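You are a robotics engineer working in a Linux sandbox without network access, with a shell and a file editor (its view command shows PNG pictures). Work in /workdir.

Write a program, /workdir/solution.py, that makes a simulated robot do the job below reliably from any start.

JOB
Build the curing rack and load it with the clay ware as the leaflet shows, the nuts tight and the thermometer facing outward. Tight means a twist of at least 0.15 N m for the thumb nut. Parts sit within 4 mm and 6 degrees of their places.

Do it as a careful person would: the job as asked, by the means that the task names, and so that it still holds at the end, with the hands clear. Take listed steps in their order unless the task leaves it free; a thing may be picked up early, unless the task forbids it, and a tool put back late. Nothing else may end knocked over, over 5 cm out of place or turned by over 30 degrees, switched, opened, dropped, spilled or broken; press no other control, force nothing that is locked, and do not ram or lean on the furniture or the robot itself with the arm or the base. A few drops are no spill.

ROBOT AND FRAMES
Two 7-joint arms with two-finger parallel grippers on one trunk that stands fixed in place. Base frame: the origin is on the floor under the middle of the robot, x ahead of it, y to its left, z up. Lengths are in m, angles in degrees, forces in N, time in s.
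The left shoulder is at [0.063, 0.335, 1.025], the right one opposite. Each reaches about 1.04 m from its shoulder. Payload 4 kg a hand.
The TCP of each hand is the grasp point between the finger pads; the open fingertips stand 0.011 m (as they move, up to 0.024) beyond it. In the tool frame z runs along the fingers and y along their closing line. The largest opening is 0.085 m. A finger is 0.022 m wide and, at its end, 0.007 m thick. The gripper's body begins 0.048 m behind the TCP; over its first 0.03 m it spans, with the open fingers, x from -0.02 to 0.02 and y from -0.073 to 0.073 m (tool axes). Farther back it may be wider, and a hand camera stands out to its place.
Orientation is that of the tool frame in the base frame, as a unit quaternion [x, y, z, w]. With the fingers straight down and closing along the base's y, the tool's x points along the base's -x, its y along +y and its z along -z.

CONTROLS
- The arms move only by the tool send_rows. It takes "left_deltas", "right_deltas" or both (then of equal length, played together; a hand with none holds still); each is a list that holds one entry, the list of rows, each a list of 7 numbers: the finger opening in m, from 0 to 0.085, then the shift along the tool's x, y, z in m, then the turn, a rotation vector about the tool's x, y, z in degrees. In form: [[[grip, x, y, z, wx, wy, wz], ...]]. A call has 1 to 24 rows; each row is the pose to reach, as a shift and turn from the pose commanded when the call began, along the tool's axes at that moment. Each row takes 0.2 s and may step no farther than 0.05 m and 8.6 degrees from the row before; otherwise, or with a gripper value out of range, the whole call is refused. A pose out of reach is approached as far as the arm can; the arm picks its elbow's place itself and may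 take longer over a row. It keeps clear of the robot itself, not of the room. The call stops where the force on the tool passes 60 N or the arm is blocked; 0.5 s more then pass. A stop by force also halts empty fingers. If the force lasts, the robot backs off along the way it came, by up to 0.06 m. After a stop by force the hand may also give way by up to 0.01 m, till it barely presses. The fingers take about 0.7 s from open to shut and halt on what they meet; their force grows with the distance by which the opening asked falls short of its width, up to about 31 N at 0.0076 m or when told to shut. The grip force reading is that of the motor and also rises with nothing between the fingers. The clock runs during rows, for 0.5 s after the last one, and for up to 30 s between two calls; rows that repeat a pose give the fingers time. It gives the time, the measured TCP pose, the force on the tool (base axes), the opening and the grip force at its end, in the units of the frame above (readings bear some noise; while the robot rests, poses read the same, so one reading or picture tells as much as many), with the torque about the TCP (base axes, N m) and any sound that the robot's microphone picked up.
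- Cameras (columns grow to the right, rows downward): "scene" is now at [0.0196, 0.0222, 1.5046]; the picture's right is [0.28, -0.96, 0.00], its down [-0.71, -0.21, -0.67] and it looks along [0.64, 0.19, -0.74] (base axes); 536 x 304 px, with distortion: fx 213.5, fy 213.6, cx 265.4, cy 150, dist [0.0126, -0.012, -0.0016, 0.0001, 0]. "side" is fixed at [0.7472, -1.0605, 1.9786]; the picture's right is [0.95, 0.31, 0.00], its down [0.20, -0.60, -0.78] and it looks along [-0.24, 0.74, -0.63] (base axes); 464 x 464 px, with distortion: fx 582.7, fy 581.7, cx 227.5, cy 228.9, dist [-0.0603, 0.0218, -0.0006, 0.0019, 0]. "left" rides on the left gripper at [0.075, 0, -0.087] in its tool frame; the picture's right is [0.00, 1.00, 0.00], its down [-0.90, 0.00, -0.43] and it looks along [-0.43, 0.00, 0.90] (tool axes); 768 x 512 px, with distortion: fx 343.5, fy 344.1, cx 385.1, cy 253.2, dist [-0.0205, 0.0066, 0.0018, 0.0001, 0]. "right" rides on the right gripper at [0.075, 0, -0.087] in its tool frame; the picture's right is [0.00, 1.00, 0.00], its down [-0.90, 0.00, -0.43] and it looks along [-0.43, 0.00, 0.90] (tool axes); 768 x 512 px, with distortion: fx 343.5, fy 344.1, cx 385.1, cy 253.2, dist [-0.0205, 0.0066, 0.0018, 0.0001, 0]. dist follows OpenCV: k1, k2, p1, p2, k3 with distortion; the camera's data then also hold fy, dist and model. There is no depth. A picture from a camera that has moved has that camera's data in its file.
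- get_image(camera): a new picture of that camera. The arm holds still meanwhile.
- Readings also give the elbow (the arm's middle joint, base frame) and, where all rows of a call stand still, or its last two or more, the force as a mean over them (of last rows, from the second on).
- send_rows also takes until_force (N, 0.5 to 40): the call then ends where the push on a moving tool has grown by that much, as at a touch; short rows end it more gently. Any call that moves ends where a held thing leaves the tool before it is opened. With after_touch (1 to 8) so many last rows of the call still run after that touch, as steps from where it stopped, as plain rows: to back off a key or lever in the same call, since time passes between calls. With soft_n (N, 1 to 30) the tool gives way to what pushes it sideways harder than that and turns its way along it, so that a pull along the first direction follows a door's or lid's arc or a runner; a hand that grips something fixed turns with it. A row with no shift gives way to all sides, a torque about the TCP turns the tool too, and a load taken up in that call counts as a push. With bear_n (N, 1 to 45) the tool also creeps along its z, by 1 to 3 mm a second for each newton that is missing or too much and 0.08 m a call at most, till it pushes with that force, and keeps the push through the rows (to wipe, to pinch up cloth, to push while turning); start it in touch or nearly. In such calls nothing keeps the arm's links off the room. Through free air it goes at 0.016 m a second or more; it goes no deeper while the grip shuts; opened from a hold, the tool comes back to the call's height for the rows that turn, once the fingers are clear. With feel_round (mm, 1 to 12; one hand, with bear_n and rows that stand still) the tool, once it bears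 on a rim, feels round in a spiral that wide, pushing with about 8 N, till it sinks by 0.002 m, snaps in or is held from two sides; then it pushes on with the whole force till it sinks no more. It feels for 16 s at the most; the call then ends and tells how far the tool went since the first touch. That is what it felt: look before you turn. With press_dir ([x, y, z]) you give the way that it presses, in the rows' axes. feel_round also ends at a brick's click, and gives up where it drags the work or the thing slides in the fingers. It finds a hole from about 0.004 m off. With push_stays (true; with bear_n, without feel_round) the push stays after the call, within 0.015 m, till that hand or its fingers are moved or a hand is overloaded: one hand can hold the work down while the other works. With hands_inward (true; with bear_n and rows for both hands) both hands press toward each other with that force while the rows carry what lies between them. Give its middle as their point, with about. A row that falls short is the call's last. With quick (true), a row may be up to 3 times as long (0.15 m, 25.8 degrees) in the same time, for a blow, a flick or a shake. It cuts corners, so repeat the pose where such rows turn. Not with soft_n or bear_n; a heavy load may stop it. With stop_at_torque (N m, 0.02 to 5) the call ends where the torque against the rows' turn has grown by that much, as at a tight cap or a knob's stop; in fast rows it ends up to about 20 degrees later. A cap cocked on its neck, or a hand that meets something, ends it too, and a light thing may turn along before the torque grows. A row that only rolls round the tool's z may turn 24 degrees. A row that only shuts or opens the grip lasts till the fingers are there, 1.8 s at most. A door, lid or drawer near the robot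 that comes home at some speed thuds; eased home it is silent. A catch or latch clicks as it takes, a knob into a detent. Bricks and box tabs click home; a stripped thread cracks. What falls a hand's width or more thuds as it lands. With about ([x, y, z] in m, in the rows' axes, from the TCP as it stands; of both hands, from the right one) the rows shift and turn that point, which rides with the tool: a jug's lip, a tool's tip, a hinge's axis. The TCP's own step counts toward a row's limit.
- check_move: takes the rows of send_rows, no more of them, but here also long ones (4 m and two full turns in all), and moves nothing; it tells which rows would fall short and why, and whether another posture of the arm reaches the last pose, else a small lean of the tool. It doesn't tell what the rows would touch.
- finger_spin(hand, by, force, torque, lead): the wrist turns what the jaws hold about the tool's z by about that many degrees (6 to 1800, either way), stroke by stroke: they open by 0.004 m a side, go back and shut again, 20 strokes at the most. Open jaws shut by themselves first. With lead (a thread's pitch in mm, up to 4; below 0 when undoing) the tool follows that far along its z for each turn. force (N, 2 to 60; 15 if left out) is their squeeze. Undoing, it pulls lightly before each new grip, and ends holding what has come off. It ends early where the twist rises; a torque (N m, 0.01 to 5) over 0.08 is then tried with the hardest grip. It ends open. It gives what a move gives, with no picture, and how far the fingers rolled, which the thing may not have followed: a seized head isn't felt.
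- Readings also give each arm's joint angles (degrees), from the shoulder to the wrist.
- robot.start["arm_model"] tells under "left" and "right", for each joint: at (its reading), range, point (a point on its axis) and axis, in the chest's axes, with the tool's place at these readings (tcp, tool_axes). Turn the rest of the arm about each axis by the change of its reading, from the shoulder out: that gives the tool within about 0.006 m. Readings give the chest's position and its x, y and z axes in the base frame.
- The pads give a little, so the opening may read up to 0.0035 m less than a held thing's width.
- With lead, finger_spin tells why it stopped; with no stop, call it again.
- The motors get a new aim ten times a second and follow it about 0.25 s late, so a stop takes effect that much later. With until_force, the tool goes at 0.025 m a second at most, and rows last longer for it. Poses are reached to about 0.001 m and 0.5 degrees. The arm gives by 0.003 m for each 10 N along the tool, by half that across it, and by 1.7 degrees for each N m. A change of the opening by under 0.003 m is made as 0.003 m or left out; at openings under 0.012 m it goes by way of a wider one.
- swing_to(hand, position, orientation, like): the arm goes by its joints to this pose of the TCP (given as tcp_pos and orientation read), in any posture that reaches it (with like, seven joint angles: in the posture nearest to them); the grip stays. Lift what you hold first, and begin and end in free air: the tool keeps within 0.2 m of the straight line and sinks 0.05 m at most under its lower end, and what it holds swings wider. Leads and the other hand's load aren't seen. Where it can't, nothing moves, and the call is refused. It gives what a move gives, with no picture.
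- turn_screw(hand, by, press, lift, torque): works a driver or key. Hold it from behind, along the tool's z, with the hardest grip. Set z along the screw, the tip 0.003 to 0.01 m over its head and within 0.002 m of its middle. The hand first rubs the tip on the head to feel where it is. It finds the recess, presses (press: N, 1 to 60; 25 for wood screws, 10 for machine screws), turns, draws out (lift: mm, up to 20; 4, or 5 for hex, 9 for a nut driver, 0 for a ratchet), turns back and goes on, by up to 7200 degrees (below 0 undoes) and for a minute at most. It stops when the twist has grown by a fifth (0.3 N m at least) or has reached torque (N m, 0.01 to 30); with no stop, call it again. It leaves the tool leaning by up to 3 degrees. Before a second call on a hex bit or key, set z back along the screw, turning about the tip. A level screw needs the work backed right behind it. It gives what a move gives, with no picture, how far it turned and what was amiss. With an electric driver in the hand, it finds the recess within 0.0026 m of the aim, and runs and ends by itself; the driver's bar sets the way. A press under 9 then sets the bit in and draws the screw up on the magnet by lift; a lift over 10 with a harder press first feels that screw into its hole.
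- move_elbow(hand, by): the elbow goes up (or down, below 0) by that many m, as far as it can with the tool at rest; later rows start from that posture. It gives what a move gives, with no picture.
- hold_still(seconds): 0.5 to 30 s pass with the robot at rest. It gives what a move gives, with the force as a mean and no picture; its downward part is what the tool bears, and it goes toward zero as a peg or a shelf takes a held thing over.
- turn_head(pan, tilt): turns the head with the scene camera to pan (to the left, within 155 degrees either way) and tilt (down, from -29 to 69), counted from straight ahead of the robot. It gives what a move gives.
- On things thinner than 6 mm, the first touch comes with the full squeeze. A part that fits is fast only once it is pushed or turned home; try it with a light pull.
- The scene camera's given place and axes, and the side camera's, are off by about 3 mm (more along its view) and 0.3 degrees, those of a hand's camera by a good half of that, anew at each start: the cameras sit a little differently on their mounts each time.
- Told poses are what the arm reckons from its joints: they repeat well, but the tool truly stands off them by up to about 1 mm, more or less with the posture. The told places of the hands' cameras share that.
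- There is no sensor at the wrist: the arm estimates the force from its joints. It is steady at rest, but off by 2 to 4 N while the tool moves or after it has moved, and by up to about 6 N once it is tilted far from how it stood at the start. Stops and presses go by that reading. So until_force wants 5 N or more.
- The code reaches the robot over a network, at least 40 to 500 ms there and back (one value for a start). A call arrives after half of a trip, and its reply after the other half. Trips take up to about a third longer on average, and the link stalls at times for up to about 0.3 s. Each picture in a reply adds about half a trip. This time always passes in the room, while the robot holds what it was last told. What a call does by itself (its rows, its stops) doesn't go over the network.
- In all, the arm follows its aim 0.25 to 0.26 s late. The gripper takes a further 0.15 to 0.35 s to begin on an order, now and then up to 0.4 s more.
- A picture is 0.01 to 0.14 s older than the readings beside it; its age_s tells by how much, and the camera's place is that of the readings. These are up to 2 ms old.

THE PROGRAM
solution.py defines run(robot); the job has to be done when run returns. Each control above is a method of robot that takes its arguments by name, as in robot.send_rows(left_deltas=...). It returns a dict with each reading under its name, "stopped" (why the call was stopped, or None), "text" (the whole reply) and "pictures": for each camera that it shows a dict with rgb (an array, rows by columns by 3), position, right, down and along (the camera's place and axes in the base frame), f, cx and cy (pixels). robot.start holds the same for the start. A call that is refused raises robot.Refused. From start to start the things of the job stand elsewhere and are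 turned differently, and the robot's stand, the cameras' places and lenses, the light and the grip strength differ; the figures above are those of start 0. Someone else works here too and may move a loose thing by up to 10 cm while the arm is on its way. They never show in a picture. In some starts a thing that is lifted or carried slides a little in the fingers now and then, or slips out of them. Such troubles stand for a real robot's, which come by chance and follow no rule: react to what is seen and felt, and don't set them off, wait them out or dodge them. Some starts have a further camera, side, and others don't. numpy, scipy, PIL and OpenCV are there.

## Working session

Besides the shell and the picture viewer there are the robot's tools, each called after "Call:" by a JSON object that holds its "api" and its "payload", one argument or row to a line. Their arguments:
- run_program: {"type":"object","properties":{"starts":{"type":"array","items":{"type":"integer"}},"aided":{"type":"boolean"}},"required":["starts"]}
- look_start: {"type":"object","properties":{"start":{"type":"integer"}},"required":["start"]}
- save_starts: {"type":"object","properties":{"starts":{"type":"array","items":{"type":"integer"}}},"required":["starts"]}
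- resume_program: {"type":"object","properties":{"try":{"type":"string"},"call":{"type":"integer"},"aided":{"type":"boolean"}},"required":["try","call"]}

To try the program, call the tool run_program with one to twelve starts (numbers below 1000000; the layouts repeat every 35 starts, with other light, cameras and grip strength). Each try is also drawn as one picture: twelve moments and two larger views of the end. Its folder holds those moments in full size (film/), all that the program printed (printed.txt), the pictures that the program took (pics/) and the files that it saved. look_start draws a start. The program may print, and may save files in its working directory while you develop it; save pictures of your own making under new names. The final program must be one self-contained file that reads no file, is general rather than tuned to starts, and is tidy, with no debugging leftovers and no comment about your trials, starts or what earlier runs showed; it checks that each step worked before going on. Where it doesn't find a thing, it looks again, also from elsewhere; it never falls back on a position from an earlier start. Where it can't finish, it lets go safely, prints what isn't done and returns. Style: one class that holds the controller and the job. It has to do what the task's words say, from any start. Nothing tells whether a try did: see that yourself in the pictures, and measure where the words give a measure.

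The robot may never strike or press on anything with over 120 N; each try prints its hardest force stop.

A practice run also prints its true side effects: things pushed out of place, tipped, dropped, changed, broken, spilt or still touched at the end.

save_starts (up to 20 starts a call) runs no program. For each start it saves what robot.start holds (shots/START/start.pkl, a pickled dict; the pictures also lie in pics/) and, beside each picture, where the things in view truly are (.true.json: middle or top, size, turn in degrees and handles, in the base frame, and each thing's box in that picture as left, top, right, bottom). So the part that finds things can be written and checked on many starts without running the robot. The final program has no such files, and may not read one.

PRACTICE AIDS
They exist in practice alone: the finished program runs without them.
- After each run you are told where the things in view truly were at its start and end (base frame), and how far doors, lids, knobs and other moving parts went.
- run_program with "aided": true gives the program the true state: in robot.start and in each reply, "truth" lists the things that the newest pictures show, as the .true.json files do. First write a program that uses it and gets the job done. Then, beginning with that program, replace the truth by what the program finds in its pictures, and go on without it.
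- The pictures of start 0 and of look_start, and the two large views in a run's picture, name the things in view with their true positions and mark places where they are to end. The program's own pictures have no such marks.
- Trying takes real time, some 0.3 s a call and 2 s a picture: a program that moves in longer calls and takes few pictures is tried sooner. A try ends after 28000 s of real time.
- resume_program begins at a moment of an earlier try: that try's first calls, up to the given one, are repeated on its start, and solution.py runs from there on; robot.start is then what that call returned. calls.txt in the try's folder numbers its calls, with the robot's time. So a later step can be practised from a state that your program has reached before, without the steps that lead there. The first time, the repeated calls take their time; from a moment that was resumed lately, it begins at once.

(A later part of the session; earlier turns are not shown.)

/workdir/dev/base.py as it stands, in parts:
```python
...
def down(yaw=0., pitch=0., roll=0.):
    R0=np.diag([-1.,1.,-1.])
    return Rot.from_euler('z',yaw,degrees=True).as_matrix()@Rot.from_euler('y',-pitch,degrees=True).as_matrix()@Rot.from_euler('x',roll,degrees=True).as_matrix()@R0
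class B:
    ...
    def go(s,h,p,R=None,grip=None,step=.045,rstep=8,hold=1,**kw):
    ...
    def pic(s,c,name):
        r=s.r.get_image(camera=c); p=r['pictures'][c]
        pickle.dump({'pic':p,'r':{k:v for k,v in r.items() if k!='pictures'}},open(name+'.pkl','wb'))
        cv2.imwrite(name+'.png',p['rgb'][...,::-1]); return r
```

View /workdir/dev/a.png

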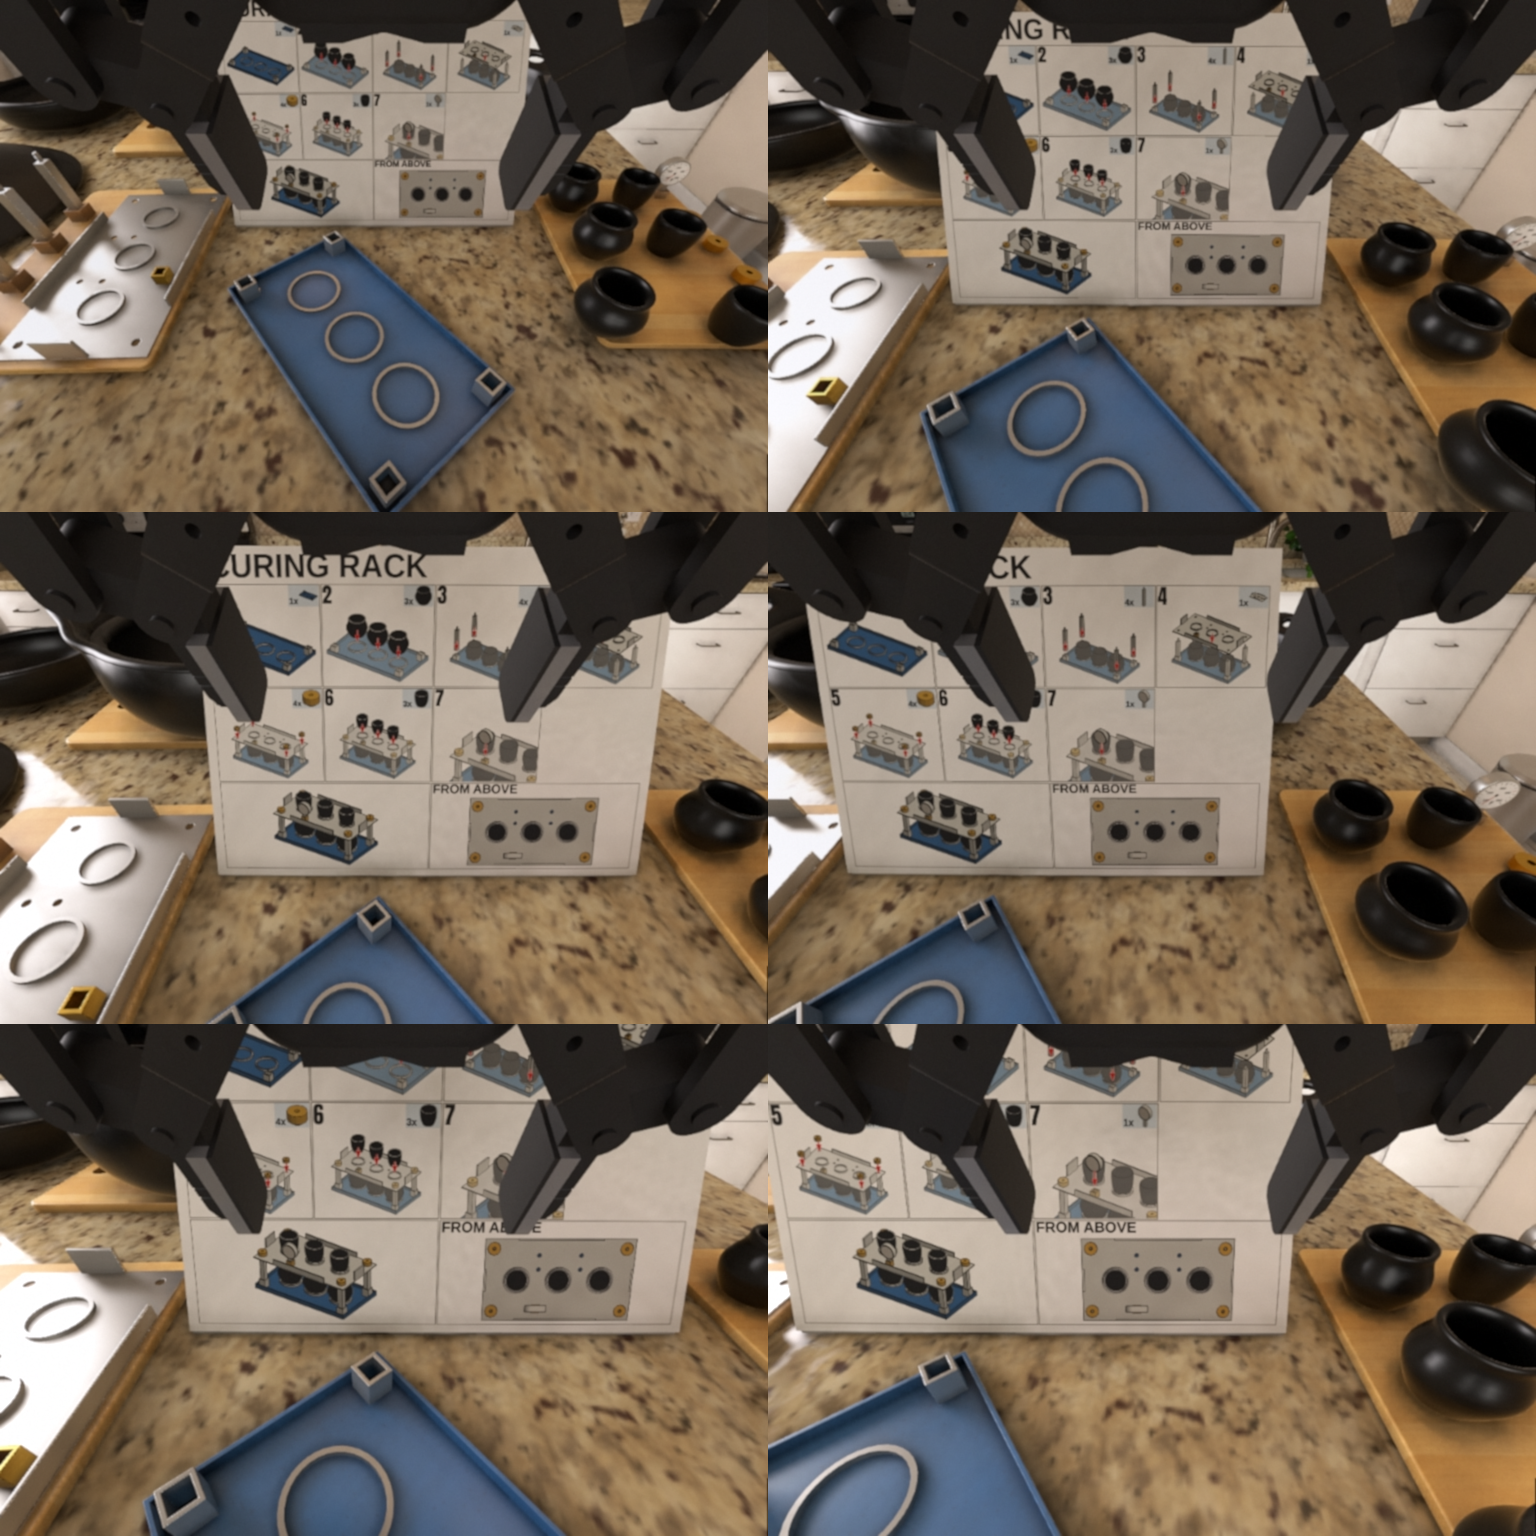

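View /workdir/dev/b.png

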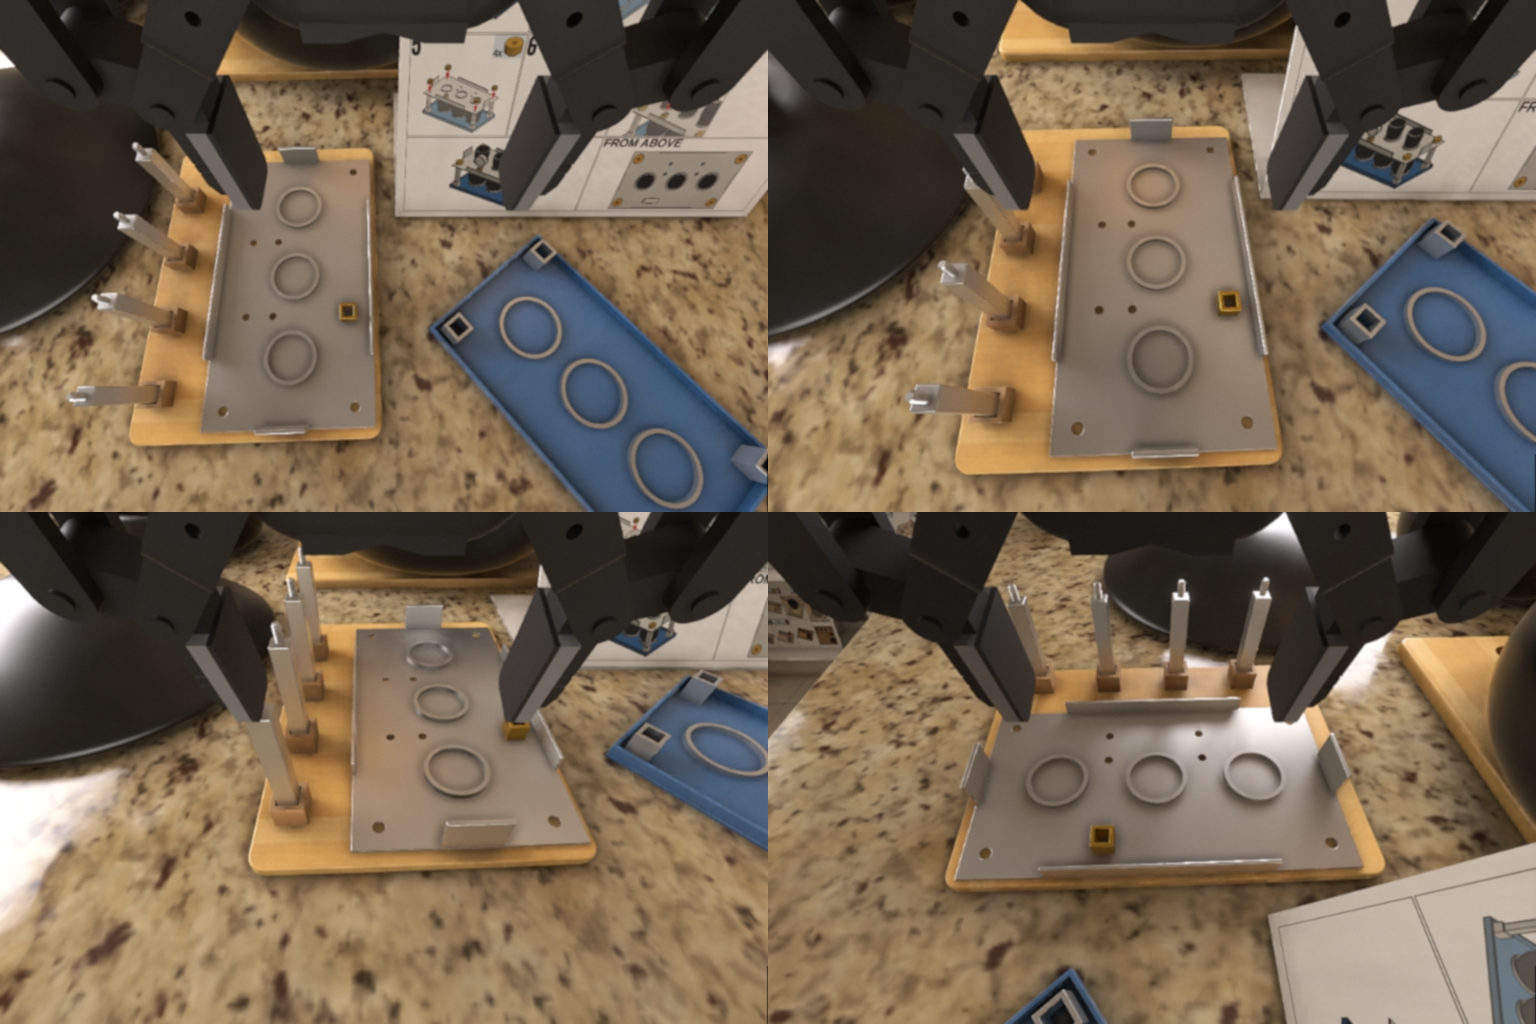

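View /workdir/dev/c.png

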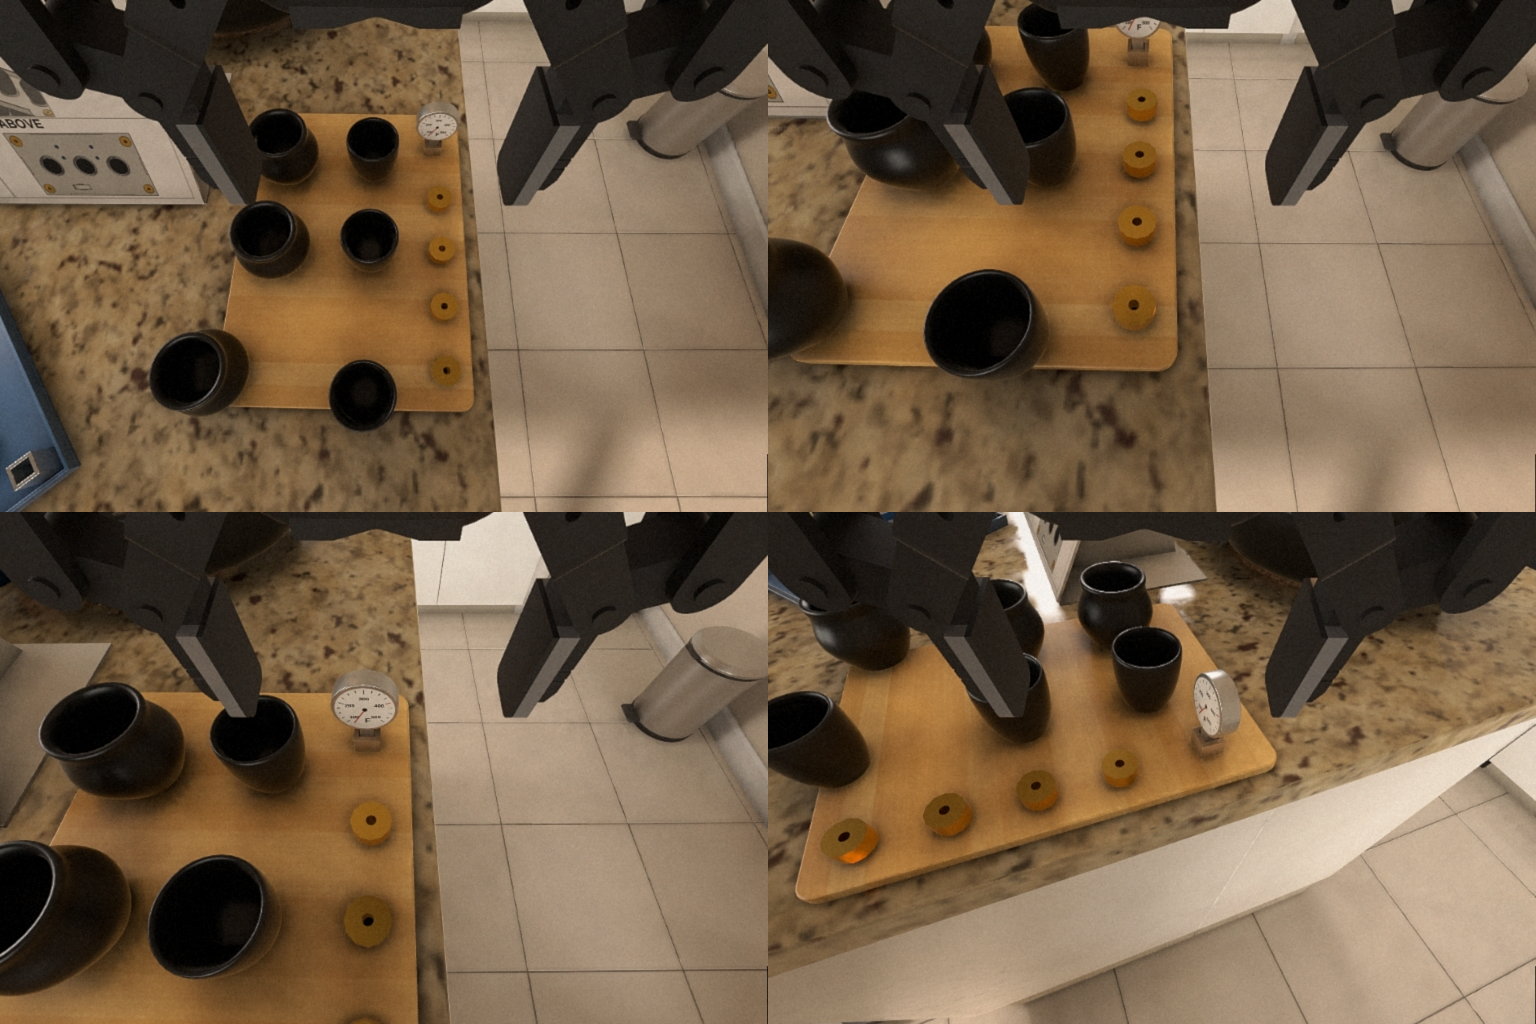

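View /workdir/runs/005_start0/film.png

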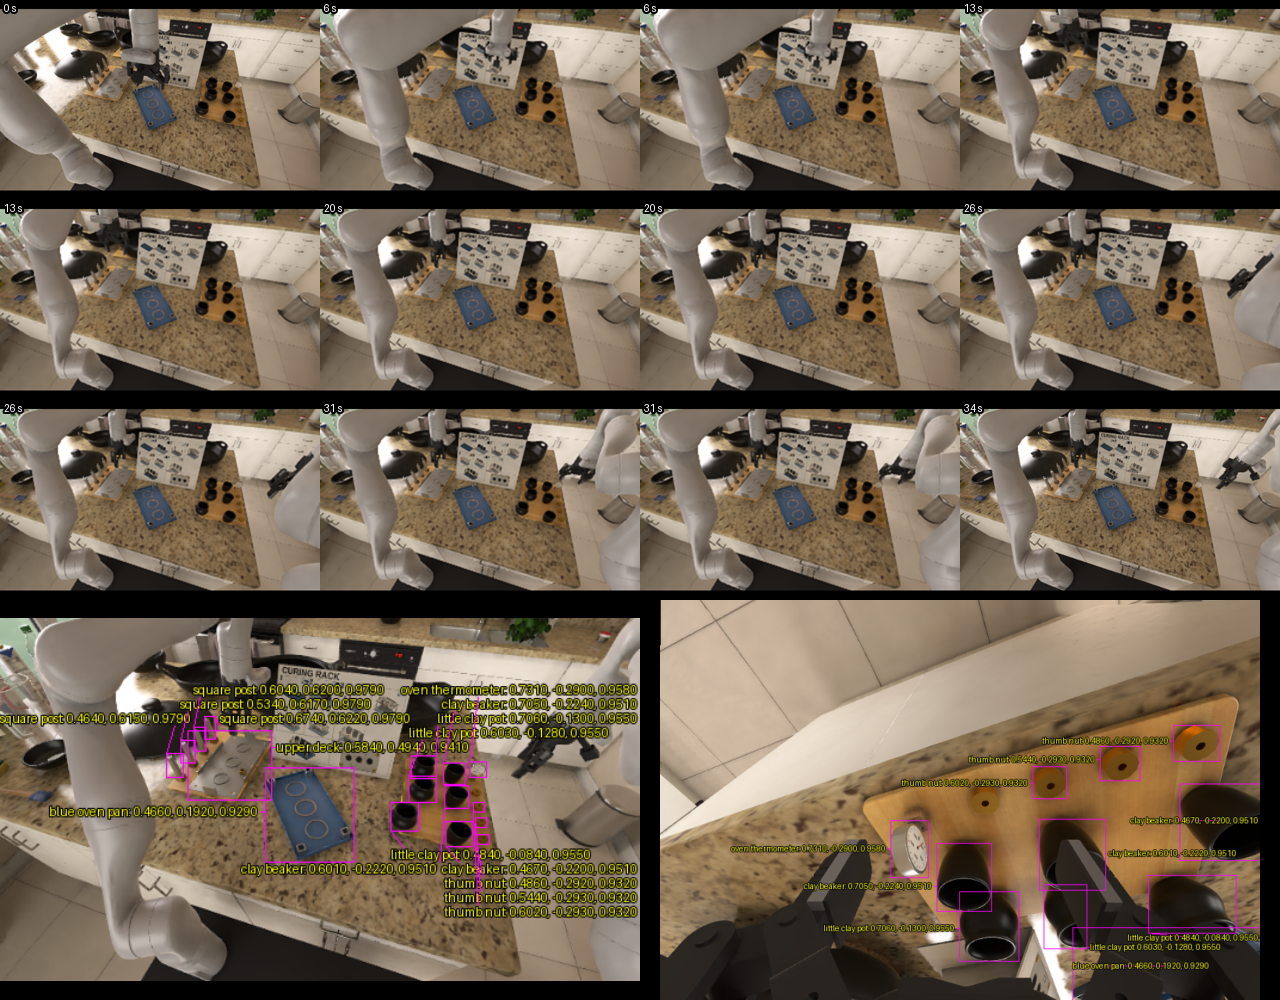

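```bash
cd /workdir/dev; cat > cam.py <<'E'
import numpy as np, cv2, pickle, json
from scipy.optimize import least_squares
class Cam:
    def __init__(s,p):
        s.rgb=p.get('rgb'); s.c=np.array(p['position'],float)
        R=np.array([p['right'],p['down'],p['along']],float); u,_,v=np.linalg.svd(R); s.R=u@v
        s.K=np.array([[p['f'],0,p['cx']],[0,p.get('fy',p['f']),p['cy']],[0,0,1.]]); s.d=np.array(p.get('dist',[0]*5),float)
    def proj(s,P):
        P=np.asarray(P,float); q=(P-s.c)@s.R.T; x=q[...,0]/q[...,2]; y=q[...,1]/q[...,2]; r=x*x+y*y
        k1,k2,p1,p2,k3=s.d; g=1+r*(k1+r*(k2+r*k3))
        return np.stack([s.K[0,0]*(x*g+2*p1*x*y+p2*(r+2*x*x))+s.K[0,2], s.K[1,1]*(y*g+p1*(r+2*y*y)+2*p2*x*y)+s.K[1,2]],-1)
    def ray(s,uv):
        uv=np.asarray(uv,float); n=cv2.undistortPoints(uv.reshape(-1,1,2),s.K,s.d).reshape(-1,2)
        return (np.c_[n,np.ones(len(n))]@s.R).reshape(uv.shape[:-1]+(3,))
    def onz(s,uv,z):
        d=s.ray(uv); return s.c+d*((z-s.c[2])/d[...,2])[...,None]
    def plane(s,o,ex,ey,w,h,res):
        a=(np.arange(int(w/res))+.5)*res-w/2; b=(np.arange(int(h/res))+.5)*res-h/2
        P=np.asarray(o)+a[None,:,None]*np.asarray(ex)+b[:,None,None]*np.asarray(ey)
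        uv=s.proj(P).astype(np.float32); return cv2.remap(s.rgb,uv[...,0],uv[...,1],cv2.INTER_CUBIC)
def load(f): return Cam(pickle.load(open(f,'rb'))['pic'])
def loadpng(f):
    p=json.load(open(f[:-4]+'.json')); p['rgb']=cv2.imread(f)[...,::-1].copy(); return Cam(p)
def tri(obs):
    A=np.zeros((3,3)); b=np.zeros(3)
    for c,uv in obs:
        d=c.ray(np.array(uv,float)); d/=np.linalg.norm(d); M=np.eye(3)-np.outer(d,d); A+=M; b+=M@c.c
    P=np.linalg.solve(A,b); return P,[np.round(c.proj(P)-uv,1) for c,uv in obs]
def save(n,im): cv2.imwrite('/workdir/dev/'+n,np.ascontiguousarray(im[...,::-1]))
E
python3 -c "
from cam import *
D='/workdir/runs/005_start0/'
f=lambda x,y:(767-x,511-y)
l1,l2,l3,l4,l5=[load(D+'lf%d.pkl'%i) for i in range(1,6)]
print(tri([(l2,f(219,875-512)),(l3,f(848-768,872-512)),(l5,f(189,1331-1024)),(l1,f(952-768,304))]))
print(tri([(l2,f(637,875-512)),(l3,f(1263-768,875-512)),(l5,f(680,1333-1024)),(l1,f(1320-768,305))]))
print(tri([(l2,f(435,586-512)),(l3,f(1041-768,587-512)),(l1,f(1135-768,47))]))
print(tri([(l2,f(432,783-512)),(l3,f(1051-768,783-512)),(l1,f(1136-768,221))]))
"
```

```text
(array([0.66278878, 0.38429806, 0.91949827]), [array([0.5, 0.8]), array([ 0.4, -1. ]), array([-0.7, -0.5]), array([-0.2,  0.5])])
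(array([ 0.6622441 , -0.03492369,  0.91944365]), [array([0.4, 0.2]), array([-0.1, -0.6]), array([-0. ,  0.5]), array([-0.2, -0. ])])
(array([0.79869637, 0.17456523, 1.15139444]), [array([-0.1,  0.4]), array([-0., -0.]), array([ 0.1, -0.3])])
(array([0.71007404, 0.1734803 , 1.00041794]), [array([0.3, 0.2]), array([0.4, 0.1]), array([-0.6, -0.3])])
```

```bash
cd /workdir; cat dev/base.py > solution.py; cat >> solution.py <<'E'
def campose(R,c): return np.array(c)-R@np.array([.075,0,-.087])
def run(robot):
    b=B(robot)
    b.go('left',[0.42,0.16,1.19],down(0,34))
    n=np.array([-.866,0,.5]); up=np.array([.5,0,.866]); o=np.array([.6625,.1745,.9195])
    k=0
    for v,ys in ((.21,(.15,.05,-.05,-.15)),(.135,(-.05,.05,.15)),(.075,(.1,-.1))):
        for y in ys:
            R=down(0,34 if v>.1 else 25)
            c=o+up*v+np.array([0,y,0])+n*.15
            b.go('left',campose(R,c),R); b.pic('left','lf%d'%k); k+=1
    b.go('left',[0.5,0.2,1.1],down(0,0))
    b.go('left',[0.47,0.19,1.08],down(-50,-10)); b.pic('left','pan0')
    b.go('left',[0.47,0.19,1.0],down(-50,-10)); b.pic('left','pan1')
    b.go('left',[0.53,0.26,0.99],down(-50,-10)); b.pic('left','pan2')
    b.go('left',[0.40,0.12,0.99],down(-50,-10)); b.pic('left','pan3')
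    b.go('left',[0.47,0.19,1.08],down(40,-10)); b.pic('left','pan4')
    b.go('left',[0.36,0.10,0.98],down(40,20)); b.pic('left','pan5')
    b.go('left',[0.45,0.3,1.12],down(40,0))
    b.go('left',[0.584,0.494,1.12],down(92,-10)); b.pic('left','deck0')
    b.go('left',[0.584,0.494,1.02],down(92,0)); b.pic('left','deck1')
    b.go('left',[0.50,0.494,1.0],down(92,0)); b.pic('left','deck2')
    b.go('left',[0.66,0.494,1.0],down(92,0)); b.pic('left','deck3')
    b.go('left',[0.57,0.56,1.06],down(92,15)); b.pic('left','post0')
    b.go('left',[0.57,0.62,1.08],down(92,0)); b.pic('left','post1')
    b.go('left',[0.40,0.5,1.1],down(0,0))
    b.go('left',[0.38,0.5,.99],down(0,20)); b.pic('left','deck4')
    b.go('left',[0.41,0.615,1.04],down(0,20)); b.pic('left','post2')
    b.go('left',[0.41,0.5,1.15],down(0,0))
    b.go('right',[0.4,-0.3,1.2],down(0,0))
    b.go('right',[0.70,-0.29,1.04],down(0,0)); b.pic('right','th0')
    b.go('right',[0.69,-0.29,1.01],down(0,20)); b.pic('right','th1')
    b.go('right',[0.731,-0.30,1.03],down(89,0)); b.pic('right','th2')
    b.go('right',[0.731,-0.32,1.02],down(89,30)); b.pic('right','th3')
    b.go('right',[0.544,-0.32,1.02],down(89,0))
    b.go('right',[0.544,-0.31,.96],down(89,0)); b.pic('right','nut0')
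    b.go('right',[0.544,-0.34,.96],down(89,30)); b.pic('right','nut1')
    b.go('right',[0.544,-0.34,1.1],down(89,0))
    b.go('right',[0.4,-0.1,1.1],down(0,0))
    b.go('right',[0.39,-0.084,.99],down(0,30)); b.pic('right','pot0')
    b.go('right',[0.38,-0.22,.99],down(0,30)); b.pic('right','bk0')
    b.go('right',[0.39,-0.15,1.1],down(0,0))
E
```

```text
(no output)
```

Call:
{"api": "run_program", "payload": {
  "starts": [0],
  "aided": true
}}

```text
start 0: the program ran to its end; ended at 81 s after 72 calls; force stops 0; side effects: none; picture: runs/006_start0/film.png
truly, at the start (base frame, m): blue oven pan middle [0.466, 0.192, 0.929], turned -140.0 degrees; upper deck middle [0.584, 0.494, 0.941], turned 2.0 degrees; square post middle [0.464, 0.615, 0.979], turned -88.0 degrees; square post middle [0.534, 0.617, 0.979], turned -88.0 degrees; square post middle [0.604, 0.62, 0.979], turned -88.0 degrees; square post middle [0.674, 0.622, 0.979], turned -88.0 degrees; little clay pot middle [0.484, -0.084, 0.955], turned -152.0 degrees; clay beaker middle [0.467, -0.22, 0.951], turned 115.0 degrees; little clay pot middle [0.603, -0.128, 0.955], turned -91.0 degrees; clay beaker middle [0.601, -0.222, 0.951], turned -91.0 degrees; little clay pot middle [0.706, -0.13, 0.955], turned -91.0 degrees; clay beaker middle [0.705, -0.224, 0.951], turned -91.0 degrees; oven thermometer middle [0.731, -0.29, 0.958], turned -91.0 degrees; thumb nut middle [0.486, -0.292, 0.932], turned -91.0 degrees; thumb nut middle [0.544, -0.293, 0.932], turned -91.0 degrees; thumb nut middle [0.602, -0.293, 0.932], turned -91.0 degrees
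truly, at the end (base frame, m): blue oven pan middle [0.466, 0.192, 0.929], turned -140.0 degrees; upper deck middle [0.584, 0.494, 0.941], turned 2.0 degrees; square post middle [0.464, 0.615, 0.979], turned -88.0 degrees; square post middle [0.534, 0.617, 0.979], turned -88.0 degrees; square post middle [0.604, 0.62, 0.979], turned -88.0 degrees; square post middle [0.674, 0.622, 0.979], turned -88.0 degrees; little clay pot middle [0.484, -0.084, 0.955], turned -152.0 degrees; clay beaker middle [0.467, -0.22, 0.951], turned 115.0 degrees; little clay pot middle [0.603, -0.128, 0.955], turned -91.0 degrees; clay beaker middle [0.601, -0.222, 0.951], turned -91.0 degrees; little clay pot middle [0.706, -0.13, 0.955], turned -91.0 degrees; clay beaker middle [0.705, -0.224, 0.951], turned -91.0 degrees; oven thermometer middle [0.731, -0.29, 0.958], turned -91.0 degrees; thumb nut middle [0.486, -0.292, 0.932], turned -91.0 degrees; thumb nut middle [0.544, -0.293, 0.932], turned -91.0 degrees; thumb nut middle [0.602, -0.293, 0.932], turned -91.0 degrees
```

```bash
cd /workdir/dev; python3 -c "
from cam import *
D='/workdir/runs/006_start0/'
r=lambda n: cv2.imread(D+n+'.png')[::-1,::-1]
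def c(n): return cv2.resize(r(n)[110:400,230:540],None,fx=2,fy=2,interpolation=cv2.INTER_CUBIC)
cv2.imwrite('a.png',np.vstack([np.hstack([c('lf0'),c('lf1'),c('lf2')]),np.hstack([c('lf3'),c('lf6'),c('lf5')]),np.hstack([c('lf4'),c('lf7'),c('lf8')])]))
cv2.imwrite('b.png',np.vstack([np.hstack([r('pan0'),r('pan1')]),np.hstack([r('pan2'),r('pan3')]),np.hstack([r('pan4'),r('pan5')])]))
cv2.imwrite('c.png',np.vstack([np.hstack([r('deck0'),r('deck1')]),np.hstack([r('deck2'),r('deck3')]),np.hstack([r('post0'),r('post1')]),np.hstack([r('deck4'),r('post2')])]))
cv2.imwrite('d.png',np.vstack([np.hstack([r('th0'),r('th1')]),np.hstack([r('th2'),r('th3')]),np.hstack([r('nut0'),r('nut1')]),np.hstack([r('pot0'),r('bk0')])]))
"
```

```text
(no output)
```

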